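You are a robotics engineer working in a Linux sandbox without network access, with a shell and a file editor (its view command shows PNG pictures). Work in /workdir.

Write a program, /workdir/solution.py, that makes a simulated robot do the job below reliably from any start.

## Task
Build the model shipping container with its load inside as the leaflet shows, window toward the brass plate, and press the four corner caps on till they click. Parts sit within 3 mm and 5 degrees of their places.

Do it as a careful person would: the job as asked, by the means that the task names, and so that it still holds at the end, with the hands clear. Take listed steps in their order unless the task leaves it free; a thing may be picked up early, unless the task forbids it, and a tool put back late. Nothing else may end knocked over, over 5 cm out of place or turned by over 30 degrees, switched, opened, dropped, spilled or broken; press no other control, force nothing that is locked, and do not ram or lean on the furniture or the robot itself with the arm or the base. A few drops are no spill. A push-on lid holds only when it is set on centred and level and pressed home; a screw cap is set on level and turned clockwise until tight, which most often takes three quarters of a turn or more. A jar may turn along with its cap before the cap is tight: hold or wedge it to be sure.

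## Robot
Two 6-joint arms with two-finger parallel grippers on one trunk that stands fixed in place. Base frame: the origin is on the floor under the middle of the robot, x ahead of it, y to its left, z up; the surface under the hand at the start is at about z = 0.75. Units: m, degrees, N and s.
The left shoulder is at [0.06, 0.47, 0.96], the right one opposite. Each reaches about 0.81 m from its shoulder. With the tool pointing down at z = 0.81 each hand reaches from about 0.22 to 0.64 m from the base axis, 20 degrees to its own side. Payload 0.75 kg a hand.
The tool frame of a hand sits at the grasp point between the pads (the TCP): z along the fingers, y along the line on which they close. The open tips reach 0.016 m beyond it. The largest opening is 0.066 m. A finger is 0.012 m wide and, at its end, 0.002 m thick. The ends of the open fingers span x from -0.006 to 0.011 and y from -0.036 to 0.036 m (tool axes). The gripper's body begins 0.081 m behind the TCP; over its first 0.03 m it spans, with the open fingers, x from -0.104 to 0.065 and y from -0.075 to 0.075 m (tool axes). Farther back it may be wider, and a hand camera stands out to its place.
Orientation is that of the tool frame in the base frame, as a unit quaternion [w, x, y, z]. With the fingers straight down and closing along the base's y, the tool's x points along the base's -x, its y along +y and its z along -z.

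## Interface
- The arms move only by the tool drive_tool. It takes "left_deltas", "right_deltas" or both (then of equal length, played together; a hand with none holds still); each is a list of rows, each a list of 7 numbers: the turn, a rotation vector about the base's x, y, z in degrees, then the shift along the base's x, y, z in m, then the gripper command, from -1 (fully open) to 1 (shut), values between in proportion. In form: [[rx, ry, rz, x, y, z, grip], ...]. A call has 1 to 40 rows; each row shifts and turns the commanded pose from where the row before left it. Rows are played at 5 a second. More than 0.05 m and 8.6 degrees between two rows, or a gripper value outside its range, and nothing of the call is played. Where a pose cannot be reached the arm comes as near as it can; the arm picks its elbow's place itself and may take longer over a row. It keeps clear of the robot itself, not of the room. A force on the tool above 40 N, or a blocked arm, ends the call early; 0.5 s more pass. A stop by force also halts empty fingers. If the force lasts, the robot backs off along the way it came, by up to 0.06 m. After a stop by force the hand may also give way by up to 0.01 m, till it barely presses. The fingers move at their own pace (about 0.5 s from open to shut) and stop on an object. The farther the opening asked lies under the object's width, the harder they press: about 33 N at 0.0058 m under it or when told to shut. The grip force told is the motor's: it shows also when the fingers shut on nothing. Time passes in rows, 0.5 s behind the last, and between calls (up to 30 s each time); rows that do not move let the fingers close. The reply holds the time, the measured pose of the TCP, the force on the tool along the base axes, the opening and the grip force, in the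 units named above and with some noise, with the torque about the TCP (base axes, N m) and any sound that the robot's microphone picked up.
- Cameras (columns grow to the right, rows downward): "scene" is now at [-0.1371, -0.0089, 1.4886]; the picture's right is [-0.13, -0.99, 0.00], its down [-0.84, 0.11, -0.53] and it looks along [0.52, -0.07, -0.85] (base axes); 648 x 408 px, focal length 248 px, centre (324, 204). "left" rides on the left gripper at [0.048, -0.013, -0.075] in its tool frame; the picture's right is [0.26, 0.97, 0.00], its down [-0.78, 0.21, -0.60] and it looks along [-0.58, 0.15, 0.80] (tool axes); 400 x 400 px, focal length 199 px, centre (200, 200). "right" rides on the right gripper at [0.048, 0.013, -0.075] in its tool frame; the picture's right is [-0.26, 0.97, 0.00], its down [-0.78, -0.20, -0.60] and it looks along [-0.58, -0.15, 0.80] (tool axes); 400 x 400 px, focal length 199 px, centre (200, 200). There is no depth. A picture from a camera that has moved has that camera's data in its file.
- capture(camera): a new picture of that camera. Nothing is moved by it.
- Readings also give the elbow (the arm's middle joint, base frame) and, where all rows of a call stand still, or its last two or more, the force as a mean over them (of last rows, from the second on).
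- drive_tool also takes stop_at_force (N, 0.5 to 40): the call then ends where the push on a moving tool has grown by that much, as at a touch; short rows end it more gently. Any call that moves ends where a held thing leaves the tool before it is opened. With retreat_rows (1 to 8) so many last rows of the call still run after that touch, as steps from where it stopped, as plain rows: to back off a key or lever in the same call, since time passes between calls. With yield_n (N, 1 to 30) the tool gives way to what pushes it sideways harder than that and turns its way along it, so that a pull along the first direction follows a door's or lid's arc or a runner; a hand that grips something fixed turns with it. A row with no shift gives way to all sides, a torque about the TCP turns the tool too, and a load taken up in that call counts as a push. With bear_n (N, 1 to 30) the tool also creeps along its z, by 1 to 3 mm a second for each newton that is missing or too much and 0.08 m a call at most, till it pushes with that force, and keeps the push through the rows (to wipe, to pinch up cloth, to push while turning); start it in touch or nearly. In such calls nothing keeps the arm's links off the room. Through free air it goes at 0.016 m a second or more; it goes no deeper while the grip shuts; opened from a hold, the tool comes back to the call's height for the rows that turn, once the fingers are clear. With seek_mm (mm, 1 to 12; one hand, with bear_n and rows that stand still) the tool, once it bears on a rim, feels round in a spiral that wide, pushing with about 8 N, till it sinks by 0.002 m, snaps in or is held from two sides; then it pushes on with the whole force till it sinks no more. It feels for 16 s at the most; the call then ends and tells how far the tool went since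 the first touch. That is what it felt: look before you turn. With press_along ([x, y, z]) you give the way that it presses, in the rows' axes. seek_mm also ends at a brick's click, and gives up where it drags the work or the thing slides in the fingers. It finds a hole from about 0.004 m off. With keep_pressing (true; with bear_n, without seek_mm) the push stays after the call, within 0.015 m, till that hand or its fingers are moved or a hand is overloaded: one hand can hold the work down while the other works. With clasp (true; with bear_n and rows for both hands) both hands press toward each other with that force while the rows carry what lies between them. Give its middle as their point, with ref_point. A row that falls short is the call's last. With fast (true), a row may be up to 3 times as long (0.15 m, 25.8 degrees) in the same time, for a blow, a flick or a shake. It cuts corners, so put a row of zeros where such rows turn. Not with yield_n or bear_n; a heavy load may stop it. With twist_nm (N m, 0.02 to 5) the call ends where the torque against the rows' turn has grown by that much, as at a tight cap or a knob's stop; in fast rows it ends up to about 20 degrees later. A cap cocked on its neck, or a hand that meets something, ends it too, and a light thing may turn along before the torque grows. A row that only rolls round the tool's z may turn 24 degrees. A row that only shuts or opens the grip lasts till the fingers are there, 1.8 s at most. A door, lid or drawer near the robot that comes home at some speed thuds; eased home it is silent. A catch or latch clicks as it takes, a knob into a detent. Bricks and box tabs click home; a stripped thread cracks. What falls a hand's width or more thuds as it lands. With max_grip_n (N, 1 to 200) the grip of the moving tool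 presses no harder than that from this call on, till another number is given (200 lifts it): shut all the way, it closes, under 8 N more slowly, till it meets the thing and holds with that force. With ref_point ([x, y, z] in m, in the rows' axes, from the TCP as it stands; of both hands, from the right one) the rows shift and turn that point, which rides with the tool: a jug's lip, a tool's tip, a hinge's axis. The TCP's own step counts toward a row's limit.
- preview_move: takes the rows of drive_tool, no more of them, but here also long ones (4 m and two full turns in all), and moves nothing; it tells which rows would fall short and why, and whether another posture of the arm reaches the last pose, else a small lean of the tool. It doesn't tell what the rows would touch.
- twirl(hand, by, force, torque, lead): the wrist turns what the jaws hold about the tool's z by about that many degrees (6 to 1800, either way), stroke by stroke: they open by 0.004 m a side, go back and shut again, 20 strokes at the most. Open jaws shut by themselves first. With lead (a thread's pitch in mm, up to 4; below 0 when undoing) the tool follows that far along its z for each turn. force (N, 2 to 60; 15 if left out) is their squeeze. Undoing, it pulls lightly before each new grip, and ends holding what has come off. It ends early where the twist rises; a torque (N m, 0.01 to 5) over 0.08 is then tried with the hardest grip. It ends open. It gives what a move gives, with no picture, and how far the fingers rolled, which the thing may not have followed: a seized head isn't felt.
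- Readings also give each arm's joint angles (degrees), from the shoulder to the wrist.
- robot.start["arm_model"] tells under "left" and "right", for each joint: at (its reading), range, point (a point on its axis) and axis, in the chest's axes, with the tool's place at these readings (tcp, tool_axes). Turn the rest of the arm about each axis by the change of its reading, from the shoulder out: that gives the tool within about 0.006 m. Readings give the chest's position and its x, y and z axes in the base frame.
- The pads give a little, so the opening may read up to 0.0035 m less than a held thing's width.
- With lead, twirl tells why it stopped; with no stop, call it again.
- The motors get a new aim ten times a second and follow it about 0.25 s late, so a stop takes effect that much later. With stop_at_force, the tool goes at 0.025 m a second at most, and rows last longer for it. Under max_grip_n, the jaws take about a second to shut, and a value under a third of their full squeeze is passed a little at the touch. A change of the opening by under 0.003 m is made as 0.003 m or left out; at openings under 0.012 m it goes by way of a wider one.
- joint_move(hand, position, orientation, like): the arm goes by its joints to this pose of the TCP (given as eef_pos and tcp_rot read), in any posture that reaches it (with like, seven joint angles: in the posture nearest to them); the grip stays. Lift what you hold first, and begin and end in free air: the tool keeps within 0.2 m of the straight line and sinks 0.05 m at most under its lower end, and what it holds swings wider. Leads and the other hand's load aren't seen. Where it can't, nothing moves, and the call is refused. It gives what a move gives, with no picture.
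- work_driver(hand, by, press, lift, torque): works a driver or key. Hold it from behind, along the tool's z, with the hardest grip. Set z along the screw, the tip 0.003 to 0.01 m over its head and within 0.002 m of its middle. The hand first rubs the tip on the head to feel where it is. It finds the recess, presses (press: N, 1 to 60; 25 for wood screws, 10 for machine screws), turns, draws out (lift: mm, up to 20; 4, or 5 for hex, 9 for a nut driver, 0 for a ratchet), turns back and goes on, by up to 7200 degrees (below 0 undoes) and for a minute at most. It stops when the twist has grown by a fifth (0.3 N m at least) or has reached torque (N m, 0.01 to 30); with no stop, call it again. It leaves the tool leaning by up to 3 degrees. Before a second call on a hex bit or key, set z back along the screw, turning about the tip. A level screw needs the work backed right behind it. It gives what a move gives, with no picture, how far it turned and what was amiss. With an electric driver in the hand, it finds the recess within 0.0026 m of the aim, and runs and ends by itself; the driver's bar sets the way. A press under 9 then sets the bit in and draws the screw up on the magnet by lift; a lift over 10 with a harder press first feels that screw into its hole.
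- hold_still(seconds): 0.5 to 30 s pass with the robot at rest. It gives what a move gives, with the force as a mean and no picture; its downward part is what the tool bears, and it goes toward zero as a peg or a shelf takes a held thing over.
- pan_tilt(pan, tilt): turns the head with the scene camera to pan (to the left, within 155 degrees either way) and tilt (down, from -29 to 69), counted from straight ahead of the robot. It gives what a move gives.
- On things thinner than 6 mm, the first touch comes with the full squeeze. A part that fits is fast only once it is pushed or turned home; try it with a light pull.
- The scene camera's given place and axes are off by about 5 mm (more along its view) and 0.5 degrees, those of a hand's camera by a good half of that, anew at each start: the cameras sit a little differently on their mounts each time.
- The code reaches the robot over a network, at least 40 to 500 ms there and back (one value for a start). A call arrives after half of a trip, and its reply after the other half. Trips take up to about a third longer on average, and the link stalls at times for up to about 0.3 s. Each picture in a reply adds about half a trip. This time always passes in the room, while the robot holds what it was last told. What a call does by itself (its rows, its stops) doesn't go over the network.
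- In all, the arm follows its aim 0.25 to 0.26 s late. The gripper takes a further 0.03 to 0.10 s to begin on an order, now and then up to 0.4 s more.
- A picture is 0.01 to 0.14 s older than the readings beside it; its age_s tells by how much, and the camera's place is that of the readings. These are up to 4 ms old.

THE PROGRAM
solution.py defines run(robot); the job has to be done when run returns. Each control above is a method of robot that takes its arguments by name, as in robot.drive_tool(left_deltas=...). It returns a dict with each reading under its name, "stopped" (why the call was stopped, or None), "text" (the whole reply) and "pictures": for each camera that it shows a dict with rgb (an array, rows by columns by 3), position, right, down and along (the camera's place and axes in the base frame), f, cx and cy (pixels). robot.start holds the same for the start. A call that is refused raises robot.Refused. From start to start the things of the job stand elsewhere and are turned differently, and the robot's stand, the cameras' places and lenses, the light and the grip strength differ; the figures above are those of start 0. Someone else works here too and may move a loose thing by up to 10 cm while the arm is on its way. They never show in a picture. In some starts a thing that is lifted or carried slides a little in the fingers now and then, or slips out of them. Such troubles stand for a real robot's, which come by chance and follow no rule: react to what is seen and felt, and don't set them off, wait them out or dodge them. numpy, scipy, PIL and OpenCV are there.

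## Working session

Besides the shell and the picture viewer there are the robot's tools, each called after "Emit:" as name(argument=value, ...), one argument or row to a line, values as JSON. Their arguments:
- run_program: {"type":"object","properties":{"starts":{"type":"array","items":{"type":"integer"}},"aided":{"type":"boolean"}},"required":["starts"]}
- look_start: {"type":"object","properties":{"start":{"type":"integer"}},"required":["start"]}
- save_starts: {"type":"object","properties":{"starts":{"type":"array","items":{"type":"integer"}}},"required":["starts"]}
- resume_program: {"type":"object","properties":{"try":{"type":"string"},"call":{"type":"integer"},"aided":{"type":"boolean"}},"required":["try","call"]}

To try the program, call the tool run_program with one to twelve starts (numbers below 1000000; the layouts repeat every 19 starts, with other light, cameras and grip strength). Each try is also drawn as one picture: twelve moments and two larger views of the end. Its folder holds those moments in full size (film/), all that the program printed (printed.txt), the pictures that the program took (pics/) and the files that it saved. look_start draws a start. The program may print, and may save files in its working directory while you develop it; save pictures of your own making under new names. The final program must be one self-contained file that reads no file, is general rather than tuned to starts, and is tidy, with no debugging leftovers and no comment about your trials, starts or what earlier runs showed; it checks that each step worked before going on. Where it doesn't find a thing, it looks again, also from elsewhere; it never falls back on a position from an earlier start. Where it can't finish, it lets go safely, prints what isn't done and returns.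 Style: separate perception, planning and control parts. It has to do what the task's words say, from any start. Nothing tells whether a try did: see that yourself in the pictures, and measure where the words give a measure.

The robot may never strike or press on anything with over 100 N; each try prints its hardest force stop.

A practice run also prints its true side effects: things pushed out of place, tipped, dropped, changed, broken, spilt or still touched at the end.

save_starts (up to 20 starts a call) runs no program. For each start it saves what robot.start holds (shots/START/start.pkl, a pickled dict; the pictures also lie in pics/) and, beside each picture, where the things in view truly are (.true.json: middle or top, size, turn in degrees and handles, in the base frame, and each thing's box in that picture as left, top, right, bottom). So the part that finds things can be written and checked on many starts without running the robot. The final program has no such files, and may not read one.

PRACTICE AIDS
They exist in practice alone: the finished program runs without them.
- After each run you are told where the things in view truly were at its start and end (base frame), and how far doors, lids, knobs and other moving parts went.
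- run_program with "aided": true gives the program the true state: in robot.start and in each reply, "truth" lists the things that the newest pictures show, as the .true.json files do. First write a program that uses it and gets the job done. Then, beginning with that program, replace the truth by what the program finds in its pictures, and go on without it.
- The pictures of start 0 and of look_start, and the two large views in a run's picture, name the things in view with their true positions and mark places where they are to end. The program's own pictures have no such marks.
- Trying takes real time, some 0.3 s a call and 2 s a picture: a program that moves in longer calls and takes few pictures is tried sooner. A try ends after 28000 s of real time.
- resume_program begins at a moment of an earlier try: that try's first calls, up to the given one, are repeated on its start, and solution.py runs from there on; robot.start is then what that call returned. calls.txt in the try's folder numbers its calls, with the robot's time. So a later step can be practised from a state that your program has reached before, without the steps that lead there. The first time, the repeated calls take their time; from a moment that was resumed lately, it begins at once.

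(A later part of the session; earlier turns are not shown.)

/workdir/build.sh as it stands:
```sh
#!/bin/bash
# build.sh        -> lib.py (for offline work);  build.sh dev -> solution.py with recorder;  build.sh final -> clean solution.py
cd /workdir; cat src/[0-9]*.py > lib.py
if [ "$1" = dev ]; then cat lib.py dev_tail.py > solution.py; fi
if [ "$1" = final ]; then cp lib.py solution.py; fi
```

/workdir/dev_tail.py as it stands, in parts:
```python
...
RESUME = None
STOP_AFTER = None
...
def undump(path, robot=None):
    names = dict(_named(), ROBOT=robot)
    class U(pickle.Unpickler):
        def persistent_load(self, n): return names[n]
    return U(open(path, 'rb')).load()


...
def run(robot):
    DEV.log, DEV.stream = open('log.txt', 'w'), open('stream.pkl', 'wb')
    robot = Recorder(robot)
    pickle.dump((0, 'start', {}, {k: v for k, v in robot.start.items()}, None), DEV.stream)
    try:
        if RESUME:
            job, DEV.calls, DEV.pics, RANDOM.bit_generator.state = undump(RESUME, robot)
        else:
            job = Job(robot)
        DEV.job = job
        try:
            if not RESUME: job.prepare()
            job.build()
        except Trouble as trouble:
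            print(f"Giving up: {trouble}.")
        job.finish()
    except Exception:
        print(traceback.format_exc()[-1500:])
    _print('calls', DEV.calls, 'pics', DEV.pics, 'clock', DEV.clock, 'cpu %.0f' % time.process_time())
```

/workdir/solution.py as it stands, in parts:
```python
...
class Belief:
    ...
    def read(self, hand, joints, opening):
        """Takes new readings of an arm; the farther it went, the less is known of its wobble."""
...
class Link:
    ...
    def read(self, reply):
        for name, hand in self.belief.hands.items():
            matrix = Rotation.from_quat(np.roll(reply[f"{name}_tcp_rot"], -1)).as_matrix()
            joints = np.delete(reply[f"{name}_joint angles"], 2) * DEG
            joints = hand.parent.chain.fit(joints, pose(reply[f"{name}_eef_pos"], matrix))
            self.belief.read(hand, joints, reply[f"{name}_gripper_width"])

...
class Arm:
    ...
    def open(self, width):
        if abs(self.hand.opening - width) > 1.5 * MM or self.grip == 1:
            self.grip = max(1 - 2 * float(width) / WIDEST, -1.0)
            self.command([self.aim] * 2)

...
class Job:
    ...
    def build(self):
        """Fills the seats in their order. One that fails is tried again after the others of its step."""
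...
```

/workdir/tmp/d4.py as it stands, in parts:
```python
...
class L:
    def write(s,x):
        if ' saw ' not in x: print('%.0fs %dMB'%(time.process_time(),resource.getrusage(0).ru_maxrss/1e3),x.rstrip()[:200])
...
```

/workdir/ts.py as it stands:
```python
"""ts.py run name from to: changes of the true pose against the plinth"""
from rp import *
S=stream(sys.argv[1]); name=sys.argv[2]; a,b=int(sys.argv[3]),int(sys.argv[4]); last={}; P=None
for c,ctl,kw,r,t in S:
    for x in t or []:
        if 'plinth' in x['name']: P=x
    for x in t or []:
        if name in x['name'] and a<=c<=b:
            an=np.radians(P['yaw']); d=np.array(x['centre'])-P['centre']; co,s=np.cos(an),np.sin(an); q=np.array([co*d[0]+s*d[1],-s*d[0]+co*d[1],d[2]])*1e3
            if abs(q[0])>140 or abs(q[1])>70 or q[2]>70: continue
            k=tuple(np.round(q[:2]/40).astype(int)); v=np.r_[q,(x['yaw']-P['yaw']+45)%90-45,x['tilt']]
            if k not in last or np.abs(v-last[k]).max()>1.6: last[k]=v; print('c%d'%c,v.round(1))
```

```bash
cd /workdir && cat src/85_scout.py src/95_job.py
```

```text
# ======================================================================================
# Control: looking
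# ======================================================================================

class Scout:
    """Moves the cameras to where they tell most, and keeps track of the things.

    usual: how well the model fits the pictures of each hand when it is where it is thought to be.
    """

    PATCH = np.mgrid[-0.06:0.07:0.03, -0.06:0.07:0.03, 0:0.05:0.04].reshape(3, -1).T

    def __init__(self, link, space, arms):
        self.link, self.space, self.arms, self.belief = link, space, arms, space.belief
        self.sight = Sight(self.belief)
        self.finder, self.viewer = Finder(self.sight), Viewer(space)
        self.plinth, self.brass = self.belief.add(PLINTH, np.eye(4), np.zeros(6)), 0
        self.head_angles, self.strictness, self.usual = [(0, 55), (-12, 50), (12, 50)], 1.0, {}

    def hand_for(self, point):
        return self.belief.hands["left" if point[1] > -0.03 else "right"]

    def snap(self, hand):
        return self.sight.picture(self.link.capture(hand.name), hand)

    def go_and_look(self, hand, target, points, distances, **wishes):
        """Takes a hand to the best place to see the points from."""
        sample = Picture(self.link.lenses[hand.name], hand.camera, hand)
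        self.arms[hand].travel(self.viewer.choose(sample, target, points, distances, **wishes))

    def clear(self, hand):
        """Parks a hand, unless it holds something. The other one goes first if it hangs over it."""
        other = self.belief.other(hand)
        offset = (other.pose - hand.pose)[:3, 3]
        if not self.belief.held(hand):
            if offset[2] > 0 and norm(offset) < 0.3 and not self.belief.held(other):
                with contextlib.suppress(Trouble):
                    self.arms[other].park()
            self.arms[hand].park()

    def view(self, hand, target, points, distances, **wishes):
        """A picture from the best place to see the points from, by the other hand if that one is not free."""
        hand = self.belief.other(hand) if self.belief.held(hand) else hand
        self.clear(self.belief.other(hand))
        self.go_and_look(hand, target, points, distances, **wishes)
        return self.snap(hand)

    def overview(self):
        """A picture of the whole table, each from a slightly different angle."""
        for hand in self.arms:
            self.clear(hand)
        pan, tilt = self.head_angles.pop(0)
        self.head_angles.append((pan, tilt))
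        self.link.call("pan_tilt", pan=pan, tilt=tilt)
        return self.sight.picture(self.link.capture("scene"))

    def model(self):
        return [self.plinth] + [thing for thing in self.belief.things if thing.parent is self.plinth and thing.sure]

    def view_plinth(self, hand, **wishes):
        place = self.plinth.pose
        return self.view(hand, apply(place, Z * 30 * MM), apply(place, PLINTH.sketches[60][0][:, 0]), (0.19, 0.23),
                         high=True, **wishes)

    def spot_plinth(self, picture):
        """Takes the plinth to be where a search of the whole picture finds it, turned as little as may be."""
        found = min(self.finder.plinth(picture) @ PLINTH.turns, key=lambda place: norm(place - self.plinth.pose))
        self.belief.put(self.plinth, None, found, spread(0.03, 0, 0, 0.3))

    def measure_model(self, picture):
        """Whether a picture shows the whole model. If that is not clearly where it was, it is searched for."""
        best, state = 0.75 * self.usual[picture.hand], None
        for look, doubt in (None, 0.02), (None, 0.25), (lambda: picture, 1), (self.overview, 1):
            with self.belief.trial():
                if look:
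                    self.spot_plinth(look())
                self.belief.loosen(self.plinth, doubt * spread(0, 3, 10, 0))
                with self.sight.being_strict():
                    fit, count = share_fitting(self.sight.observe(picture, self.model()).values())
                if fit > best and count > 150:
                    best, state = fit, self.belief.save()
            if best > 0.88 * self.usual[picture.hand]:
                break
        if state:
            self.belief.restore(state)
        return bool(state)

    def locate_plinth(self, hand):
        """Measures the model anew."""
        for roll in 0, 60, -60, 0:
            with contextlib.suppress(Trouble):
                if self.measure_model(self.view_plinth(hand, near=np.eye(6)[5] * roll * DEG if roll else None)):
                    return
            hand = self.belief.other(hand)
        raise Trouble("the plinth is not to be made out")

    def calibrate(self, hand):
        """Looks at the plinth with the wrist turned in several ways, which tells the errors of the arm.

        If the pictures do not all agree in the end, the plinth is searched for and it begins again.
        """
        for bar in 0.72, 0.68, 0.64, 0.6, 0.56:
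            pictures, saved = [], self.belief.save()
            for forearm, roll in (0, 0), (-35, -70), (35, -30), (35, 90), (-35, 40):
                joints = np.array([0, 0, 0, forearm, 0, roll]) * DEG
                pictures.append(self.view_plinth(hand, earlier=pictures, near=joints))
                if self.sight.refine(self.plinth, pictures[-1:]) < Sight.GOOD:
                    break
            with self.belief.trial():
                fits = [self.sight.refine(self.plinth, [picture]) for picture in pictures]
            note("calibration", np.array(fits))
            if len(fits) == 5 and min(fits) > bar:
                self.usual[hand] = np.mean(fits)
                self.brass += sum(self.finder.brass_side(self.plinth, picture) for picture in pictures)
                return pictures
            self.belief.restore(saved)
            self.glimpse_plinth()
        raise Trouble(f"the {hand.name} camera does not make out the plinth")

    def glimpse_plinth(self):
        """Finds the plinth in a picture of the whole table, and gives that."""
        picture = self.overview()
        self.spot_plinth(picture)
        self.belief.loosen(self.plinth, spread(0, 1.5, 8, 0))
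        self.sight.observe(picture)
        return picture

    def sweep(self, spots, earlier=()):
        """Pictures of the table around the spots, as far as they can be had."""
        pictures = []
        for spot in spots:
            with contextlib.suppress(Trouble):
                pictures.append(self.view(self.hand_for(spot), spot, spot + self.PATCH, (0.16, 0.2), high=True,
                                          earlier=[*earlier, *pictures]))
                self.sight.observe(pictures[-1])
        return pictures

    def survey(self):
        """Finds the plinth, calibrates both arms on it, and finds the boards and the parts."""
        for arm in self.arms.values():
            arm.jump(arm.home)
        pictures = [self.glimpse_plinth()]
        centre = self.plinth.middle
        self.space.zones.append(Fixture(LEAFLET, pose((centre[0] - 0.04, centre[1], TABLE))))
        for name, side in SIDES.items():
            pictures += self.calibrate(self.belief.hands[name])
            steps = np.array([(-7, -9), (7, -9), (7, 0), (7, 8), (-7, 8), (-7, 0)]) * (0.01, 0.01 * side)
            pictures += self.sweep(self.finder.wood_middle(pictures[0], centre, side) + np.c_[steps, [30 * MM] * 6])
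        self.face_brass_plate()
        self.find_all(pictures, centre)

    def face_brass_plate(self):
        """Turns the plinth's frame so that the brass plate is on its -y side."""
        for hand, side in itertools.product(self.arms, (-1, 1)):
            if abs(self.brass) < 1.5:
                face = apply(self.plinth.pose, np.array([(x, 67 * side, 6) for x in range(-100, 101, 20)]) * MM)
                with contextlib.suppress(Trouble):
                    picture = self.view(hand, face[5], face, (0.16, 0.2, 0.24), facing=[self.plinth.pose[:3, 1]],
                                        high=True)
                    self.track_plinth(picture)
                    self.brass += self.finder.brass_side(self.plinth, picture)
        note("brass", self.brass)
        if abs(self.brass) < 1.5:
            raise Trouble("the brass plate is nowhere to be seen")
        if self.brass > 0:
            self.belief.reframe(self.plinth, PLINTH.turns[1])

    def find_all(self, pictures, centre):
        area = Finder.AREA[::3]
        for side in SIDES.values():
            near = (np.abs(area[:, :2] - centre[:2] - (-0.04, 0.3 * side)) < (0.13, 0.14)).all(1)
            self.finder.find(pictures, BOARD, 1, area[near])
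        self.finder.outline_table(pictures)
        for kind in PARTS:
            for thing in self.finder.find(pictures, kind, kind.count, self.finder.area()):
                thing.sure = self.convincing(thing) and tilt_of(thing.pose) < 8 * DEG
        for thing in [thing for thing in self.belief.things if thing.kind in PARTS and not self.convincing(thing)]:
            self.refind(thing)
        for kind in PARTS:
            while len(self.belief.all(kind)) < kind.count and self.search(kind):
                pass
        racked = [thing for thing in self.belief.things if thing.kind in WALLS + (POST,) and thing.pose[2, 2] > 0.9]
        self.belief.fixtures += [Fixture(thing.kind.rack, thing.pose) for thing in racked]

    @staticmethod
    def convincing(thing):
        return thing is not None and thing.worth > (1.25 if thing.kind in WALLS else 1.45)

    def haunts(self, kind, near):
        """Groups of spots to look at for a thing: near the point given, where its colour shows, and everywhere."""
        if near is not None:
            yield np.r_[near[:2], TABLE + 20 * MM] + np.array([(-4, 0, 0), (3, 5, 0), (3, -5, 0)]) * 0.01
        scene = self.overview()
        self.sight.observe(scene)
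        yield from self.finder.hints(scene, kind, 3)[:, None] + np.array([(-2, 0, 0), (2, 0, 0)]) * 0.01
        spots = np.mgrid[0.3:0.62:0.14, -0.56:0.6:0.14, 0:1].reshape(3, -1).T + Z * (TABLE + 20 * MM)
        spots = spots[self.belief.table_room(spots) > -30 * MM]
        rows = [spots[spots[:, 1] == y] for y in np.unique(spots[:, 1])]
        yield from sorted(rows, key=lambda row: abs(row[0, 1] - (0 if near is None else near[1])))

    def search(self, kind, near=None, doubtful=None):
        """Looks for one more thing of that kind. If none is convincing, the best of the doubtful ones is taken."""
        earlier = []
        for spots in self.haunts(kind, near):
            pictures = self.sweep(spots)
            found = self.finder.find(pictures + earlier, kind, 1, self.finder.area(spots, 0.14))
            thing, earlier = self.inspect(found[0]) if found else None, pictures
            if self.convincing(thing):
                return thing
            if thing:
                self.belief.remove(thing)
                doubtful = max(thing, doubtful or thing, key=lambda thing: thing.worth)
        if doubtful:
            return self.inspect(self.belief.add(kind, doubtful.pose, spread(2, 2, 1.5, 1.5)))
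        return None

    def inspect(self, thing):
        """Finds a loose part anew from close by. Gives None if it is not about there."""
        kind, middle, pictures = thing.kind, thing.middle, []
        points, distances = apply(thing.pose, kind.sketches[60][0][:, 0]), np.array([0.07, 0.1]) + kind.shape.radius
        for facing in [thing.pose[:3, 2]], None, [X, Y]:
            with contextlib.suppress(Trouble):
                pictures.append(self.view(self.hand_for(middle), middle, points, distances, earlier=pictures,
                                          facing=facing))
                self.sight.observe(pictures[-1], [other for other in self.belief.things if other is not thing])
        self.belief.remove(thing)
        for found in self.finder.find(pictures, kind, 1, self.finder.area(middle[None], 0.11), askew=True):
            found.sure = norm(found.middle - middle) < 50 * MM
            return found
        return None

    def refind(self, thing):
        """Finds a loose part anew: first from close by, and if it is not there, farther and farther around."""
        found = self.inspect(thing)
        if self.convincing(found):
            return found
        if found:
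            self.belief.remove(found)
        return self.search(thing.kind, thing.middle, found)

    def confirm(self, thing, hand):
        """Measures a part that is about to be taken. False if it is not about where it was.

        Less is asked of the fit each time that it has fallen short.
        """
        picture, tipped = self.snap(hand), tilt_of(thing.pose) > 4 * DEG or thing.kind in WALLS
        self.belief.loosen(thing, spread(2 * tipped, 3, 3, 1 * tipped), pose(thing.middle))
        bar = Sight.GOOD + self.strictness * (0.1 if thing.kind in WALLS else 0.28)
        thing.sure = share_fitting([self.sight.observe(picture).get(thing)])[0] > bar
        self.strictness = 1.0 if thing.sure else self.strictness / 2
        if thing.sure and thing.parent is None:
            self.finder.settle(thing, [picture])
        return thing.sure

    def track_plinth(self, picture):
        """Absorbs a picture of the model, which may have been pushed a little, or moved. Gives the traces."""
        things, saved = [thing for thing in self.belief.things if not isinstance(thing.parent, Hand)], self.belief.save()
        for sigmas, share in (spread(0, 0.1, 0.25, 0), 0.7), (spread(0, 2, 5, 0), 0.82):
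            self.belief.loosen(self.plinth, sigmas)
            traces = self.sight.observe(picture, things)
            fit, count = share_fitting(map(traces.get, self.model()))
            if (share * self.usual[picture.hand] - fit) * count < 12:
                self.usual[picture.hand] += 0.1 * (fit - self.usual[picture.hand]) * (count > 150)
                for thing, trace in traces.items():
                    thing.missed = 0 if trace.fit > Sight.GOOD else thing.missed + (len(trace.points) > 30)
                return traces
            self.belief.restore(saved)
        raise Moved("the model has been moved")

    def study(self, thing):
        """Measures a part of the model from two sides. Gives how well the pictures bear it out."""
        points, pictures = apply(thing.pose, thing.kind.sketches[60][0][:, 0]), []
        for _ in range(2):
            pictures.append(self.view(self.hand_for(thing.middle), thing.middle, points, (0.09, 0.13, 0.18),
                                      earlier=pictures))
            self.track_plinth(pictures[-1])
        return self.sight.reconsider(thing, pictures, pose(thing.middle), (spread(3, 3, 2, 3), spread(1, 1, 1, 1)), 0.15)

    def twist_of(self, post):
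        """Looks at a post from above. Gives how far it is twisted on its rod."""
        marks = POST.shape.marks[:, 0]
        points = apply(post.pose, marks[marks[:, 2] > POST.height - 4 * MM])
        self.belief.loosen(post, spread(0.1, 4, 0.4, 0.1))
        self.track_plinth(self.view(self.hand_for(post.middle), points.mean(0), points, (0.07, 0.1, 0.13), facing=[Z]))
        note("twist", post.local[:3, 3], yaw_of(post.local) / DEG, np.sqrt(self.belief.doubt(post, post.parent)[2, 2]) / DEG)
        return abs(yaw_of(post.local))

    def watch(self, thing, eyes):
        """Measures the model and a held part, which may have slid in the fingers, by the cameras of those hands."""
        pictures = [self.snap(hand) for hand in eyes]
        for picture in pictures:
            self.track_plinth(picture)
        self.sight.reconsider(thing, pictures, thing.parent.pose @ pose(PADS), (SLIDE, 1.5 * CREEP), 0.2 / len(eyes))

    def post_lookout(self, thing):
        """Puts the free hand where it sees the lower corners of a held part. Gives the hands that see the part."""
        holder, marks = thing.parent, thing.shape.marks[:, 0]
        points, facing = apply(shifted(thing.pose, -8 * MM * Z), marks), None
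        chosen = points[:, 2] < points[:, 2].min() + 10 * MM
        if thing.kind in WALLS + (ROOF,):
            chosen = (marks[:, 2] < 8 * MM) & (np.abs(marks[:, 0]) > thing.shape.high[0] - 15 * MM)
        else:
            facing = [holder.pose[:3, 1], 0.8 * np.cross(holder.pose[:3, 1], Z)]
        points = points[chosen][::chosen.sum() // 40 + 1] + (facing is not None) * 8 * MM * Z
        try:
            self.go_and_look(self.belief.other(holder), points.mean(0), points, (0.09, 0.13, 0.17, 0.22, 0.28, 0.35),
                             facing=facing)
        except Trouble:
            return [holder]
        return [holder, self.belief.other(holder)]


# ======================================================================================
# The job
# ======================================================================================

class Job:
    """Works through the leaflet."""

    ROUNDS, TROUBLES, FAILURES = 16, 5, 3

    def __init__(self, robot):
        self.belief = Belief()
        self.link, space = Link(robot, self.belief), Space(self.belief)
        self.arms = {hand: Arm(self.link, space, hand) for hand in self.belief.hands.values()}
        self.scout, self.planner = Scout(self.link, space, self.arms), Planner(space)
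        self.fitter, self.steps, self.stand = Fitter(self.scout, self.planner), [], np.zeros(3)

    @property
    def seats(self):
        return [seat for step in self.steps for seat in step]

    def open_seats(self, kind=None):
        return [seat for seat in self.seats if not seat.part and kind in (None, seat.kind)]

    def spare_parts(self, kind):
        return [thing for thing in self.belief.all(kind) if all(thing is not seat.part for seat in self.seats)]

    def draw_plinth_near(self):
        """Slides the plinth to where both arms reach all of it, unless it still stands there."""
        if norm(self.scout.plinth.middle - self.stand) < 20 * MM:
            return
        for _ in range(8):
            pull = Slider(self.belief, self.scout.plinth, self.open_seats()).choose(self.planner)
            if pull is None:
                break
            try:
                self.fitter.pull(*pull)
            except Trouble as trouble:
                print(f"While sliding the plinth, {trouble}.")
            self.scout.locate_plinth(pull[0].hand)
        self.stand = self.scout.plinth.middle

    def choose_part(self, seat):
        """The part for a seat: one that lies on the plinth and is in the way, or else the handiest."""
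        parts, back = self.spare_parts(seat.kind), inverse(seat.plinth.pose)
        there = [part for part in parts if (np.abs(apply(back, part.middle)) < PLINTH.shape.high)[:2].all()]
        paired = [part for part, other in pair_up(parts, self.open_seats(seat.kind)) if other is seat]
        return (there + paired + parts)[0]

    def advance(self, thing, seat, troubles):
        """Moves a part to its seat, or a stage nearer to it, unless it has fallen into one."""
        depth = 20 * MM if thing.kind in WALLS else 0
        for near in [near for near in self.scout.finder.seats if not near.part and near.meets(thing)]:
            self.belief.reframe(thing, min(thing.kind.turns, key=lambda step: norm(thing.pose @ step - near.place)))
            seat, depth = near, max((near.mouth - thing.pose)[2, 3], 0)
            if self.link.clicked if thing.kind is CAP else near.takes(thing, 1 + 0.15 * troubles):
                self.fitter.accept(thing, near)
                return
        take, leave = self.planner.plan(thing, Station(thing.pose, thing.kind.turns, depth), seat, 0.7 * troubles)
        note("move", thing.kind.name, take.hand.name, thing.middle, tilt_of(thing.pose) / DEG, leave.station is seat)
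        if self.fitter.take(thing, take, leave):
            eyes = self.fitter.deliver(thing, leave.station, leave.opening)
            if leave.station is seat and thing.kind is CAP:
                self.belief.put(thing, seat.plinth, seat.place, spread(1, 1, 0.5, 0.5))
                self.fitter.accept(thing, seat)
            elif leave.station is seat:
                self.fitter.verify(thing, seat, eyes)

    def recover(self, seat):
        """After trouble: frees the hands, measures the model anew, and looks for what was lost."""
        lost = self.fitter.free_hands()
        with contextlib.suppress(Trouble):
            self.scout.locate_plinth(self.scout.hand_for(seat.place[:3, 3]))
        for kind, spot in lost:
            with contextlib.suppress(Trouble):
                self.scout.search(kind, spot)

    def fill(self, seat):
        """Tries to bring a part into a seat, each time a little differently."""
        troubles = 0
        for _ in range(self.ROUNDS):
            try:
                self.draw_plinth_near()
                if not self.spare_parts(seat.kind) and not self.scout.search(seat.kind):
                    print(f"A {seat.kind.name} is nowhere to be seen.")
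                    return
                thing = self.choose_part(seat)
                if thing.sure:
                    self.advance(thing, seat, troubles)
                else:
                    self.scout.refind(thing)
            except Trouble as trouble:
                print(f"Trouble: {trouble}.")
                troubles += 1
                self.recover(seat)
            if seat.part or troubles == self.TROUBLES:
                return

    def review(self):
        """While the model is open, looks again at its parts that the latest pictures did not bear out."""
        for seat in self.seats if self.open_seats(ROOF) else []:
            if seat.part and seat.part.missed > 2:
                thing, seat.part = seat.part, None
                thing.sure = False
                try:
                    self.fitter.verify(thing, seat, [])
                except Trouble as trouble:
                    print(f"Trouble: {trouble}.")

    def square_posts(self):
        """The walls may have twisted the posts on their rods."""
        for seat in [seat for seat in self.seats if seat.kind is POST]:
            for _ in range(2):
                try:
                    self.fitter.square(seat)
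                    break
                except Trouble as trouble:
                    print(f"Trouble: {trouble}.")
                    self.recover(seat)

    def prepare(self):
        self.scout.survey()
        self.steps = leaflet(self.scout.plinth)

    def build(self):
        """Fills the seats in their order. One that fails is tried again after the others of its step."""
        failed = []
        for _ in range(2 * len(self.seats)):
            self.scout.finder.seats = next((step for step in self.steps if not all(seat.part for seat in step)), [])
            seat = min((seat for seat in self.scout.finder.seats if not seat.part), key=failed.count, default=None)
            if seat is None or len(failed) == self.FAILURES:
                return
            if seat.kind is ROOF:
                self.square_posts()
            self.fill(seat)
            failed += [] if seat.part else [seat]
            self.review()

    def finish(self):
        """Takes the hands clear and tells what is not done."""
        self.fitter.free_hands()
        for hand in self.arms:
            with contextlib.suppress(Trouble):
                self.scout.clear(hand)
        left = [seat.kind.name for seat in self.open_seats()] if self.steps else ["everything"]
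        print("Not done: " + ", ".join(left) + "." if left else "The container is built.")


def run(robot):
    job = Job(robot)
    try:
        job.prepare()
        job.build()
    except Trouble as trouble:
        print(f"Giving up: {trouble}.")
    job.finish()
```

```bash
cd /workdir && cat src/90_fit.py
```

```text
# ======================================================================================
# Control: taking parts and setting them in
# ======================================================================================

TWIST_BAR = 3.0


class Fitter:
    """Carries out the moves that the planners chose, and checks each."""

    HOVER = 2.5 * MM
    DIP = 4.5 * MM
    DIPS = 7
    NO_FORCE = np.zeros(3)

    def __init__(self, scout, planner):
        self.scout, self.planner, self.origin = scout, planner, None
        self.link, self.belief, self.arms = scout.link, scout.belief, scout.arms

    def approach(self, touch, place, height, opening):
        """Brings the open hand that high above a grip."""
        arm, tool = self.arms[touch.hand], touch.tool(place)
        if any(map(self.belief.held, self.arms)):
            raise Trouble("a hand is not free")
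        self.scout.clear(self.belief.other(touch.hand))
        arm.open(min(opening, touch.hand.opening + 1 * MM))
        arm.travel(touch.hand.joints_for(shifted(tool, way_up(tool) * height)))
        arm.open(opening)

    def grasp(self, touch, place, kind):
        """Goes down around what stands at that place and shuts the fingers on it."""
        arm, tool = self.arms[touch.hand], touch.tool(place)
        up = way_up(tool)
        arm.open(touch.opening)
        height = (touch.hand.pose - tool)[:3, 3] @ up
        arm.settle(shifted(tool, up * height), np.eye(4), spread(2, 2, 2, 4), 2)
        try:
            arm.straight(shifted(tool, up * 4 * MM), 9 * MM)
            if (touch.hand.pose - tool)[:3, 3] @ up > 9 * MM:
                raise Trouble(f"the fingers do not pass the {kind.name}")
            arm.settle(tool @ pose(PADS), pose(PADS), spread(1.2, 1.2, 1, 1.1), 3)
            arm.shut(kind.squeeze)
            note("shut", touch.hand.opening / MM)
            if not arm.holds(touch.grip.width):
                raise Trouble(f"the fingers missed the {kind.name}")
        except Trouble:
            self.withdraw(touch.hand, touch.opening, height)
            raise

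    def withdraw(self, hand, opening, height):
        self.arms[hand].open(opening)
        self.arms[hand].rise(way_up(hand.pose) * height)

    def pull(self, touch, rod, course):
        """Slides the plinth by one of its rods."""
        hand, plinth, foot = touch.hand, self.scout.plinth, pose((rod.real, rod.imag, 0))
        self.approach(touch, course[0], touch.station.lift, touch.opening)
        self.scout.track_plinth(self.scout.snap(hand))
        self.grasp(touch, plinth.pose @ foot, ROD)
        start = hand.pose
        try:
            self.arms[hand].drag([touch.tool(place) @ inverse(touch.tool(course[0])) @ start for place in course])
        finally:
            shift = (hand.pose - start)[:3, 3] * (1, 1, 0)
            nearest = min(course, key=lambda place: norm((place - course[0])[:3, 3] - shift))
            place = pose(course[0][:3, 3] + shift, nearest[:3, :3])
            self.belief.put(plinth, None, place @ inverse(foot), spread(0.03, 0.1, 0.1, 0.3))
            self.belief.loosen(plinth, spread(0, 7, 3, 0), place)
            self.withdraw(hand, touch.opening, touch.station.lift)

    def take(self, thing, touch, leave):
        """Picks a part up. False if it is not where it was, so that the grip has to be planned anew."""
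        hand, before = touch.hand, thing.pose
        self.approach(touch, before, Planner.CLEAR, WIDEST if thing.kind in WALLS else touch.opening)
        if not self.scout.confirm(thing, hand):
            return False
        change = twist_between(touch.tool(before), touch.tool(thing.pose))
        if norm(change[3:]) > 5 * MM or norm(change[:3]) > 7 * DEG:
            return False
        thing.sure, self.origin = False, Station(thing.pose, thing.kind.turns, touch.station.depth)
        self.grasp(touch, thing.pose, thing.kind)
        self.attach(thing, touch, leave)
        self.link.clicked = False
        self.arms[hand].rise(Z * touch.station.lift)
        return True

    def attach(self, thing, touch, leave):
        """The fingers have centred and squared the part. Its frame is turned to that of where it is to go."""
        hand, grip = touch.hand, touch.grip
        held = inverse(hand.pose) @ thing.pose @ touch.turn @ grip.frame
        held = pose(held[:3, 3] * (1, 0, 1), turn_onto(held[:3, 1], Y) @ held[:3, :3])
        self.belief.put(thing, hand, hand.pose @ held @ inverse(leave.turn @ grip.frame), np.zeros(6))
        self.belief.loosen(thing, 1.5 * CREEP, hand.pose @ pose(PADS))
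        thing.width = grip.width

    def holds(self, thing):
        return isinstance(thing.parent, Hand) and self.arms[thing.parent].holds(thing.width)

    def check_hold(self, thing):
        if not self.holds(thing):
            raise Trouble(f"the {thing.kind.name} has slipped out")

    @staticmethod
    def height(thing, station):
        return (thing.pose - station.place)[2, 3]

    def deliver(self, thing, station, opening):
        """Sets a held part down, at a second go if need be. Gives the hands that are there to see it."""
        try:
            return self.set_down(thing, station, opening)
        except Trouble as trouble:
            if not self.holds(thing):
                raise
            print(f"Trying again, as {trouble}.")
            self.arms[thing.parent].park()
            self.scout.locate_plinth(thing.parent)
            return self.set_down(thing, station, opening)

    def set_down(self, thing, station, opening):
        """Carries a held part to a station, sets it in and lets go."""
        hand, arm = thing.parent, self.arms[thing.parent]
        eyes = self.line_up(thing, station)
        try:
            if station.depth:
                self.engage(thing, station, eyes)
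            if station.depth > 20 * MM:
                eyes = [hand]
                with contextlib.suppress(Trouble):
                    self.scout.clear(self.belief.other(hand))
            if thing.kind is CAP and isinstance(station, Seat):
                self.press(thing, station)
            else:
                self.lower(thing, station)
                self.centre(thing, station)
        except Trouble:
            arm.rise(Z * (station.lift - self.height(thing, station)))
            raise
        self.let_go(thing, station, opening)
        return eyes

    def let_go(self, thing, station, opening):
        """Opens the fingers. The part drops the rest of the way, and one that is askew tips level."""
        hand, height, seated = thing.parent, self.height(thing, station), isinstance(station, Seat)
        self.arms[hand].open(opening)
        place, sigmas = shifted(thing.pose, -Z * height), spread(1.2, 1.5, 0.8, 0.8)
        thing.sure = not seated and np.abs(station.place[2, :3]).max() > 0.999
        if seated:
            place = flat_pose(*thing.middle[:2], place[2, 3], yaw_of(place))
            sigmas = spread(0.3, min(0.4 * MM / thing.shape.high[0] / DEG, 1.5), 0.5, 0.3 + max(height / MM - 2.5, 0))
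        elif not thing.sure:
            floor = ground(self.belief, thing.middle[None], thing)[0]
            place = shifted(thing.kind.resting(levelled(place)), np.r_[thing.middle[:2], floor])
        self.belief.put(thing, station.plinth if seated else None, place, sigmas)
        self.withdraw(hand, opening, Planner.CLEAR)

    def line_up(self, thing, station):
        """Carries a held part to above a station and measures it there. Gives the hands that see it."""
        hand = thing.parent
        for _ in range(3):
            self.check_hold(thing)
            turn_about = self.planner.best_turn(thing, station)
            if turn_about is None:
                break
            self.belief.reframe(thing, inverse(turn_about))
            self.scout.clear(self.belief.other(hand))
            self.arms[hand].travel(hand.joints_for(shifted(station.place, Z * station.lift) @ inverse(thing.local)))
            self.check_hold(thing)
            eyes = self.scout.post_lookout(thing)
            self.scout.watch(thing, eyes)
            error = twist_between(thing.pose, shifted(station.place, Z * station.lift))
            note("lined up", thing.kind.name, len(eyes), error / spread(1, 1, 1, 1))
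            if norm(error[:3]) < 5 * DEG and norm(error[3:]) < 10 * MM:
                return eyes
        raise Trouble(f"the {thing.kind.name} sits badly in the fingers")

    def hover(self, thing, mouth):
        """The pose just above the mouth from which a swing of the shoulder brings the part into it."""
        hand = thing.parent
        above = np.clip((thing.pose - mouth)[2, 3], self.HOVER - 0.5 * MM, self.HOVER + 0.5 * MM)
        joints = self.arms[hand].swung(hand.joints_for(mouth @ inverse(thing.local)), thing.local, -above)
        return hand.pose_at(joints) @ thing.local

    @staticmethod
    def tolerances(thing, station):
        half = thing.shape.high[:2]
        return np.r_[np.minimum(0.9 * MM / half[::-1], 1 * DEG), min(0.3 * station.play[1] / half[0], 1 * DEG),
                     0.45 * station.play, 1 * MM]

    def aim_at(self, thing, station, aim, eyes):
        """Holds a part just above a station's mouth, but for the twist given as the aim."""
        tolerances = self.tolerances(thing, station)
        for look in range(3):
            goal = self.hover(thing, nudge(station.mouth, aim))
            error = twist_between(thing.pose, goal)
            if look and (np.abs(error) < 1.3 * tolerances).all():
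                break
            if look and norm(error[:3]) > 6 * DEG:
                raise Trouble(f"the {thing.kind.name} has slid in the fingers")
            self.arms[thing.parent].settle(goal, thing.local, tolerances, 6)
            self.check_hold(thing)
            if look < 2:
                self.scout.watch(thing, eyes)

    def engage(self, thing, station, eyes):
        """Brings a held part into the mouth of a station: aim, dip, and after a miss aim anew."""
        hand, misses = thing.parent, []
        for _ in range(self.DIPS):
            doubt = self.belief.doubt(thing, self.scout.plinth)
            self.aim_at(thing, station, next_aim(thing.kind, station.play, misses, doubt), eyes)
            if self.dips_in(thing, station.mouth):
                return
            misses.append(twist_between(station.mouth, thing.pose))
            note("miss", thing.kind.name, len(misses))
            self.arms[hand].swing(thing.local, misses[-1][5] - self.HOVER - 1.5 * MM)
            self.belief.loosen(thing, CREEP, hand.pose @ pose(PADS))
        raise Trouble(f"the {thing.kind.name} does not go in")

    def dips_in(self, thing, mouth):
        """Whether a held part sinks into the mouth below it, at a light push or else a firmer one."""
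        for depth in self.DIP, 1.5 * self.DIP:
            self.arms[thing.parent].swing(thing.local, (thing.pose - mouth)[2, 3] + depth, self.NO_FORCE)
            note("dip", thing.kind.name, twist_between(mouth, thing.pose) / spread(1, 1, 1, 1))
            if (thing.pose - mouth)[2, 3] < -2.2 * MM:
                return True
        return False

    def lower(self, thing, station):
        """Goes down till the part rests, or in a recess nearly does, with more force where it binds.

        One that sticks when it is well in may yet fall home once it is let go.
        """
        arm, force, floor = self.arms[thing.parent], 0, 0.8 * MM if station.depth else -1.5 * MM
        while force <= 12 and self.height(thing, station) > floor + 1.3 * MM:
            before = self.height(thing, station)
            goal = before - 35 * MM if before > 40 * MM else floor
            arm.straight(shifted(station.home, Z * goal) @ inverse(thing.local), 6 * MM, -Z * force)
            note("lower", thing.kind.name, force, twist_between(station.home, thing.pose) / spread(1, 1, 1, 1))
            self.check_hold(thing)
            if not station.depth:
                return
            if self.height(thing, station) > goal + (5 * MM if goal > floor else 0):
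                force += 4
        if self.height(thing, station) > max(3 * MM, station.depth / 2):
            raise Trouble(f"the {thing.kind.name} is stuck")

    def centre(self, thing, station):
        """Brings a part that is all but down into the middle of its play."""
        if isinstance(station, Seat) and thing.kind not in (POST, ROOF):
            if thing.kind in WALLS:
                self.scout.track_plinth(self.scout.snap(thing.parent))
            middle, goal = pose(thing.shape.middle), shifted(station.home, Z * max(self.height(thing, station), 1 * MM))
            self.arms[thing.parent].settle(goal @ middle, thing.local @ middle, 1.3 * self.tolerances(thing, station), 4,
                                           self.NO_FORCE)

    def square(self, seat):
        """Pushes a post that is twisted on its rod flat against that, till a look shows it square."""
        for tries in range(4):
            if self.scout.twist_of(seat.part) < TWIST_BAR * DEG:
                return
            if tries == 3:
                raise Trouble("a post stays twisted")
            touch = self.planner.prod(seat)
            hand, arm, end = touch.hand, self.arms[touch.hand], touch.grip.end
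            self.approach(touch, seat.home, Planner.CLEAR, Prod.OPENING)
            self.scout.track_plinth(self.scout.snap(hand))
            tool, inward = touch.tool(seat.home), -(seat.home @ touch.turn)[:3, 1]
            arm.straight(tool, 9 * MM)
            arm.settle(tool @ end, end, spread(2, 1.5, 0.8, 2), 3)
            for depth, force in (1 * MM, 0), (2 * MM, 2.5), (-Prod.GAP, 0):
                arm.straight(shifted(tool, inward * (Prod.GAP + depth)), 3 * MM, inward * force)
                note("prod", force, twist_between(seat.home @ touch.turn @ touch.grip.frame, hand.pose @ end)[3:] / MM)
            self.withdraw(hand, Prod.OPENING, Planner.CLEAR)

    def press(self, cap, seat):
        """Pushes a held cap down its rod, harder and harder, till it clicks."""
        for force in 0, 6, 11, 16, 21, 26:
            goal = max(self.height(cap, seat) - (2 if force else 8) * MM, -2 * MM)
            self.arms[cap.parent].straight(shifted(seat.place, Z * goal) @ inverse(cap.local), 4 * MM, -Z * force)
            note("press", force, twist_between(seat.place, cap.pose) / spread(1, 1, 1, 1), self.link.clicked)
            if self.link.clicked:
                return
            self.check_hold(cap)
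            if self.height(cap, seat) < -3 * MM:
                break
        raise Trouble("the cap does not click")

    def verify(self, thing, seat, eyes):
        """Looks whether a part sits in its seat: first by the cameras of those hands, then from elsewhere."""
        traces = [self.scout.track_plinth(self.scout.snap(hand)).get(thing) for hand in eyes]
        if share_fitting(traces)[0] < Sight.CLEAR or not seat.takes(thing):
            if self.scout.study(thing) < Sight.GOOD or not seat.takes(thing):
                raise Trouble(f"the {thing.kind.name} does not sit right")
        self.accept(thing, seat)

    def accept(self, thing, seat):
        """Makes a part one of the model."""
        if thing.parent is None:
            self.belief.put(thing, seat.plinth, thing.pose, spread(0.5, 0.5, 0.5, 0.5))
        seat.part, thing.sure, thing.missed, self.link.clicked = thing, True, 0, False
        self.belief.pin(thing, pose(np.r_[thing.pose[:2, 3], seat.place[2, 3]], rot(Z * yaw_of(thing.pose))),
                        spread(0.3, 1000, 1000, 0.3), seat.plinth)

    def put_away(self, thing):
        """Puts a held part down on a free spot; a wall goes back into its rack if it can."""
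        stations = itertools.chain([self.origin] * (thing.kind in WALLS), self.planner.anywhere(thing))
        within_reach = (station for station in stations if self.planner.best_turn(thing, station) is not None)
        for station in itertools.islice(within_reach, 4):
            with contextlib.suppress(Trouble):
                self.deliver(thing, station, min(thing.width + 8 * MM, WIDEST))
            if not self.holds(thing):
                return

    def free_hands(self):
        """Puts down what the hands still hold. Gives the kind and the last place of each part that they lost."""
        lost = []
        for hand in self.arms:
            thing = self.belief.held(hand)
            if thing and self.holds(thing):
                self.put_away(thing)
            if thing and thing.parent is hand and not self.holds(thing):
                lost.append((thing.kind, thing.middle))
                self.belief.remove(thing)
                with contextlib.suppress(Trouble):
                    self.withdraw(hand, min(thing.width + 6 * MM, WIDEST), Planner.CLEAR)
        return lost
```

```bash
cd /workdir && sleep 120; cat tmp/a.txt; ls runs | tail -14; ls runs/018_start24/snap runs/018_start28/snap; grep -n "=== FILL" runs/018_start24/log.txt | tail -8; grep -n "=== FILL" runs/018_start28/log.txt | tail -8
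```

```text
018_start27
018_start28
018_start29
018_start30
018_start32
s0_1
s14_1
s15_1
s17_0
s18_1
s3_1
s5_1
s7_1
s8_1
runs/018_start24/snap:
0049.pkl
0101.pkl
0139.pkl
0170.pkl
0196.pkl
0221.pkl
0253.pkl
0286.pkl
0313.pkl
0356.pkl
0393.pkl
0429.pkl
0468.pkl
0499.pkl
0524.pkl
0551.pkl
0591.pkl
0613.pkl
0640.pkl
0675.pkl

runs/018_start28/snap:
0049.pkl
0139.pkl
0181.pkl
0402.pkl
0433.pkl
0458.pkl
0491.pkl
0512.pkl
0552.pkl
0611.pkl
0639.pkl
0665.pkl
0694.pkl
0721.pkl
0761.pkl
0788.pkl
0835.pkl
606:c468 p124 t1028  === FILL long wall [0.    0.043 0.023] plinth [ 0.355 -0.068 -0.237]
636:c499 p130 t1104  === FILL window [ 0.    -0.043  0.023] plinth [ 0.356 -0.068 -0.239]
667:c524 p136 t1166  === FILL door [0.113 0.    0.023] plinth [ 0.356 -0.068 -0.239]
697:c551 p142 t1223  === FILL roof [0.    0.    0.108] plinth [ 0.355 -0.068 -0.24 ]
735:c591 p151 t1303  === FILL cap [-0.113 -0.043  0.112] plinth [ 0.355 -0.068 -0.24 ]
762:c613 p156 t1356  === FILL cap [-0.113  0.043  0.112] plinth [ 0.355 -0.068 -0.239]
789:c640 p161 t1417  === FILL cap [ 0.113 -0.043  0.112] plinth [ 0.355 -0.068 -0.239]
825:c675 p168 t1487  === FILL cap [0.113 0.043 0.112] plinth [ 0.355 -0.068 -0.238]
761:c611 p158 t1290  === FILL post [ 0.113 -0.043  0.023] plinth [ 0.36 -0.12 -1.65]
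791:c639 p164 t1356  === FILL post [0.113 0.043 0.023] plinth [ 0.36 -0.11 -1.65]
821:c665 p170 t1414  === FILL short wall [-0.113  0.     0.023] plinth [ 0.36 -0.11 -1.65]
851:c694 p176 t1478  === FILL long wall [0.    0.043 0.023] plinth [ 0.36 -0.12 -1.65]
882:c721 p182 t1540  === FILL window [ 0.    -0.043  0.023] plinth [ 0.36 -0.12 -1.65]
921:c761 p190 t1620  === FILL door [0.113 0.    0.023] plinth [ 0.36 -0.12 -1.65]
954:c788 p197 t1681  === FILL roof [0.    0.    0.108] plinth [ 0.36 -0.11 -1.65]
996:c835 p208 t1781  === FILL door [0.113 0.    0.023] plinth [ 0.36 -0.11 -1.65]
```

```bash
cd /workdir && sleep 45; cat tmp/a.txt; ps aux | grep sim.py | head; tail -5 runs/s0_1/log.txt runs/s5_1/log.txt; python3 ts.py 018_start24 post 540 560 | tail -20
```

```text
== s0_1 OK calls 742 pics 212 clock 1814.3 cpu 142
   c91 MOVED post 0.008
   c399 SLIP post [ 0.44 -0.23  0.93]
   c399 lies [ 0.382 -0.251  0.771] 90.000
   c400 Trouble: the right arm was stopped (the held thing left the tool).
   c579 SLIDE door [ 0.51 -0.28  0.83]
   c621 SLIDE roof [ 0.41 -0.05  0.93]
   c725 SLIDE cap [ 0.37 -0.37  0.91]
== s5_1 OK calls 707 pics 192 clock 1769.6 cpu 169
   c58 MOVED post 0.075
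   c395 SLIDE post [ 0.48 -0.54  0.82]
   c455 SLIDE long wall [ 0.57 -0.44  0.83]
agent     8660  0.0  0.0   4320  2656 ?        S    07:43   0:00 grep sim.py
c540 [-112.5  -43.6    4.     6.     0. ]
c540 [112.3  44.6   4.   -1.    0. ]
c540 [-113.7   42.     4.     5.     0. ]
c540 [113.7 -42.    4.   -2.    0. ]
c544 [112.3  44.6   4.   -4.    0. ]
c544 [112.8 -42.3   5.    1.    0. ]
c546 [112.3  44.6   4.   -2.    0. ]
c548 [112.3  44.6   5.    0.    0. ]tail: option used in invalid context -- 5
```

```bash
cd /workdir && python3 - <<'E'
s=open('dev_tail.py').read()
if 'usual' not in s:
    s=s.replace("""undump(RESUME, robot)
""","""undump(RESUME, robot)
            if not hasattr(job.scout, 'usual'): job.scout.usual = {h: 0.85 for h in job.arms}
""")
    open('dev_tail.py','w').write(s)
E
cat > res.sh <<'E'
#!/bin/bash
# res.sh run call [stop_after] -> solution.py that resumes from the snapshot
cd /workdir; ./build.sh dev
sed -i "s#^RESUME = None#RESUME = '/workdir/runs/$1/snap/$(printf %04d $2).pkl'#" solution.py
if [ -n "$3" ]; then sed -i "s#^STOP_AFTER = None#STOP_AFTER = $3#" solution.py; fi
E
chmod +x res.sh; ./res.sh 018_start24 551; sed -i 's/^TWIST_BAR = 3.0/TWIST_BAR = 2.0/' solution.py; grep -n "^RESUME\|^STOP_AFTER\|^TWIST" solution.py; sed -n 549,553p runs/018_start24/calls.txt | cut -c1-150
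```

```text
2542:TWIST_BAR = 2.0
3025:RESUME = '/workdir/runs/018_start24/snap/0551.pkl'
3026:STOP_AFTER = None
549 1219.6 s drive_tool
550 1222.7 s drive_tool
551 1222.8 s capture
552 1228.3 s drive_tool
553 1233.7 s drive_tool
```

Emit:
resume_program(
  try="018_start24",
  call=551,
  aided=true,
)

```text
start 24: the program ran to its end; ended at 1683 s after 190 calls; force stops 0; side effects: none; picture: runs/019_start24/film.png
truly, at the start (base frame, m): model plinth middle [0.443, -0.156, 0.811], turned -18.0 degrees; model pallet middle [0.309, 0.227, 0.77], turned 147.0 degrees; model pallet middle [0.287, 0.124, 0.77], turned 173.0 degrees; model pallet middle [0.414, -0.377, 0.77], turned -100.0 degrees; model fruit bin middle [0.361, 0.022, 0.778], turned 27.0 degrees; model fruit bin middle [0.395, -0.449, 0.778], turned -89.0 degrees; model marble block middle [0.417, -0.557, 0.785], turned -143.0 degrees; model drum middle [0.242, -0.334, 0.768], turned -91.0 degrees; corner post middle [0.421, 0.239, 0.804], turned -93.0 degrees; corner post middle [0.467, -0.551, 0.804], turned -89.0 degrees; corner post middle [0.418, 0.186, 0.804], turned -93.0 degrees; corner post middle [0.466, -0.481, 0.804], turned -89.0 degrees; long ribbed wall middle [0.565, -0.45, 0.796], turned -89.0 degrees; short ribbed wall middle [0.41, 0.051, 0.796], turned -93.0 degrees; door panel middle [0.464, -0.376, 0.796], turned -89.0 degrees; window panel middle [0.515, -0.451, 0.796], turned -89.0 degrees
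truly, at the end (base frame, m): model plinth middle [0.354, -0.074, 0.811], turned -15.0 degrees; corner post middle [0.234, -0.087, 0.815], turned -15.0 degrees; corner post middle [0.255, -0.004, 0.815], turned 170.0 degrees; short ribbed wall middle [0.245, -0.045, 0.815], turned -105.0 degrees; container roof middle [0.354, -0.074, 0.869], turned -15.0 degrees; corner cap middle [0.255, -0.004, 0.87], turned 157.0 degrees; corner cap middle [0.474, -0.06, 0.87], turned 82.0 degrees; corner cap middle [0.452, -0.144, 0.87], turned -78.0 degrees; corner cap middle [0.234, -0.087, 0.87], turned 32.0 degrees; right model board middle [0.438, -0.452, 0.763], turned -89.0 degrees
c741 The container is built.
calls 741 pics 185 clock 1682.9 cpu 35
```

```bash
cd /workdir; grep -v "saw\|settled" runs/019_start24/log.txt | cut -c1-200 | head -70; python3 ts.py 019_start24 post 540 640 | tail -50
```

```text
c553 p143 t1227  twist [-0.113 -0.043  0.023] 4.272 0.729
c557 p144 t1238  prod 0 [-0.05 -4.39 -0.86]
c558 p144 t1240  prod 2.500 [ 0.04 -5.2  -0.99]
c559 p144 t1242  prod 0 [ 0.38 -1.26 -0.12]
c562 p145 t1248  twist [-0.113 -0.043  0.023] 1.556 0.861
c565 p146 t1257  twist [-0.113  0.043  0.023] 1.493 0.844
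c568 p147 t1267  twist [ 0.113 -0.043  0.023] -0.081 0.789
c570 p148 t1270  twist [0.113 0.044 0.023] -0.924 0.727
c570 p148 t1270  SNAP 570 cpu 3.546
c570 p148 t1270  === FILL roof [0.    0.    0.108] plinth [ 0.356 -0.068 -0.24 ]
c570 p148 t1270  plan direct 1.049
c570 p148 t1270  move roof left [0.539 0.165 0.773] 0.224 True
c577 p149 t1288  shut 19.500
c582 p151 t1311  reconsider roof 2 [1.71 0.98] [1.6  0.97]
c582 p151 t1311  lined up roof 2 [-0.69 -0.14  0.18  0.32  0.48  4.21]
c590 p153 t1322  reconsider roof 2 [1.66 0.96] [1.57 0.97]
c598 p155 t1332  reconsider roof 2 [1.65 0.96] [1.55 0.95]
c605 p155 t1344  dip roof [-0.3  -0.29  0.07 -0.74  1.35 -7.87]
c606 p155 t1346  lower roof 0 [-0.04 -0.04  0.14 -0.42  0.32  2.34]
c607 p155 t1348  lower roof 4 [ 0.175 -0.027  0.002  0.544 -0.142  0.626]
c611 p157 t1352  seat roof [ 0.063  0.031  0.116  0.413 -0.007  0.731] 0.855
c611 p157 t1352  SNAP 611 cpu 12.637
c611 p157 t1352  === FILL cap [-0.113 -0.043  0.112] plinth [ 0.356 -0.068 -0.237]
c611 p157 t1352  plan direct 0.812
c611 p157 t1352  move cap right [ 0.302 -0.54   0.769] 0.005 True
c620 p158 t1378  shut 16.000
c625 p160 t1393  reconsider cap 2 [1.65 0.94] [1.51 0.91]
c625 p160 t1393  lined up cap 2 [ 1.82 -0.39 -0.14 -1.31 -1.46 -1.56]
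c631 p162 t1401  reconsider cap 2 [1.68 0.94] [1.58 0.93]
c632 p162 t1404  dip cap [-0.78 -0.08  0.21 -0.12 -0.63 -3.07]
c633 p162 t1406  press 0 [ 0.1  -0.03  0.09  0.44  0.93  2.84] False
c634 p162 t1408  REPLY drive_tool None heard: snap
c634 p162 t1408  press 6 [ 0.14 -0.17 -0.28  0.16  0.52  2.  ] True
c636 p162 t1412  SNAP 636 cpu 14.903
c636 p162 t1412  === FILL cap [-0.113  0.043  0.112] plinth [ 0.355 -0.068 -0.238]
c636 p162 t1412  plan direct 0.848
c636 p162 t1412  move cap left [0.423 0.139 0.769] 0.020 True
c646 p163 t1439  shut 16.100
c651 p165 t1453  reconsider cap 2 [1.78 0.94] [1.65 0.91]
c651 p165 t1453  lined up cap 2 [-1.2  -0.48  0.37  1.37 -0.48 -2.21]
c659 p167 t1463  reconsider cap 2 [1.73 0.93] [1.6 0.9]
c662 p169 t1466  reconsider cap 2 [1.69 0.95] [1.55 0.91]
c663 p169 t1468  dip cap [ 1.29  0.57 -0.04 -0.73  1.25 -3.38]
c664 p169 t1470  press 0 [-0.05 -0.17 -0.07  0.04 -0.03  2.7 ] False
c665 p169 t1472  REPLY drive_tool None heard: snap
c665 p169 t1472  press 6 [ 0.01  0.02 -0.1  -0.66  0.44  1.71] True
c667 p169 t1477  SNAP 667 cpu 17.782
c667 p169 t1477  === FILL cap [ 0.113 -0.043  0.112] plinth [ 0.355 -0.068 -0.237]
c667 p169 t1477  plan direct 0.770
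c667 p169 t1477  move cap right [ 0.357 -0.492  0.769] 0.007 True
c676 p170 t1504  shut 16.000
c681 p172 t1517  reconsider cap 2 [1.42 0.94] [1.33 0.94]
c681 p172 t1517  lined up cap 2 [ 0.39 -0.49 -0.17  2.06 -1.31 -2.44]
c685 p174 t1521  reconsider cap 2 [1.38 0.87] [1.03 0.59]
c686 p174 t1524  dip cap [-0.46  0.23 -0.04  0.15  0.29 -1.95]
c687 p174 t1526  dip cap [-0.57  0.2  -0.06 -0.    0.1  -3.67]
c688 p174 t1528  press 0 [ 0.38 -0.25 -0.02  0.6   0.99  3.23] False
c689 p174 t1530  press 6 [ 0.21 -0.2   0.03  0.6   0.83  3.31] False
c690 p174 t1532  REPLY drive_tool None heard: snap
c690 p174 t1532  press 11 [ 0.115 -0.024 -0.114  0.337  0.421  0.11 ] True
c692 p174 t1536  SNAP 692 cpu 19.727
c692 p174 t1536  === FILL cap [0.113 0.043 0.112] plinth [ 0.355 -0.068 -0.239]
c699 p177 t1556  found cap 1.156 0.963 [ 0.415 -0.279  0.757] 179.994
c699 p177 t1556  plan direct inf
c699 p177 t1556  plan by a stopover 22.095 inf [[ 0.5   0.87  0.  ] [ 0.38 -0.52  0.77]]
c699 p177 t1556  move cap right [ 0.415 -0.279  0.757] 179.994 False
c707 p178 t1587  shut 16.000
c712 p180 t1605  reconsider cap 2 [1.7  0.93] [1.58 0.91]
c712 p180 t1605  lined up cap 2 [-0.41 -0.13  0.15  1.16  1.3   1.02]
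c713 p180 t1608  lower cap 0 [ 0.35 -0.04 -0.22 -1.06 -2.13 -0.34]
c552 [-112.5  -43.6    4.     6.     0. ]
c552 [112.3  44.6   4.    0.    0. ]
c552 [-113.7   42.     4.     5.     0. ]
c552 [112.8 -42.3   4.    1.    0. ]
c557 [-112.5  -43.6    5.     0.     0. ]
```

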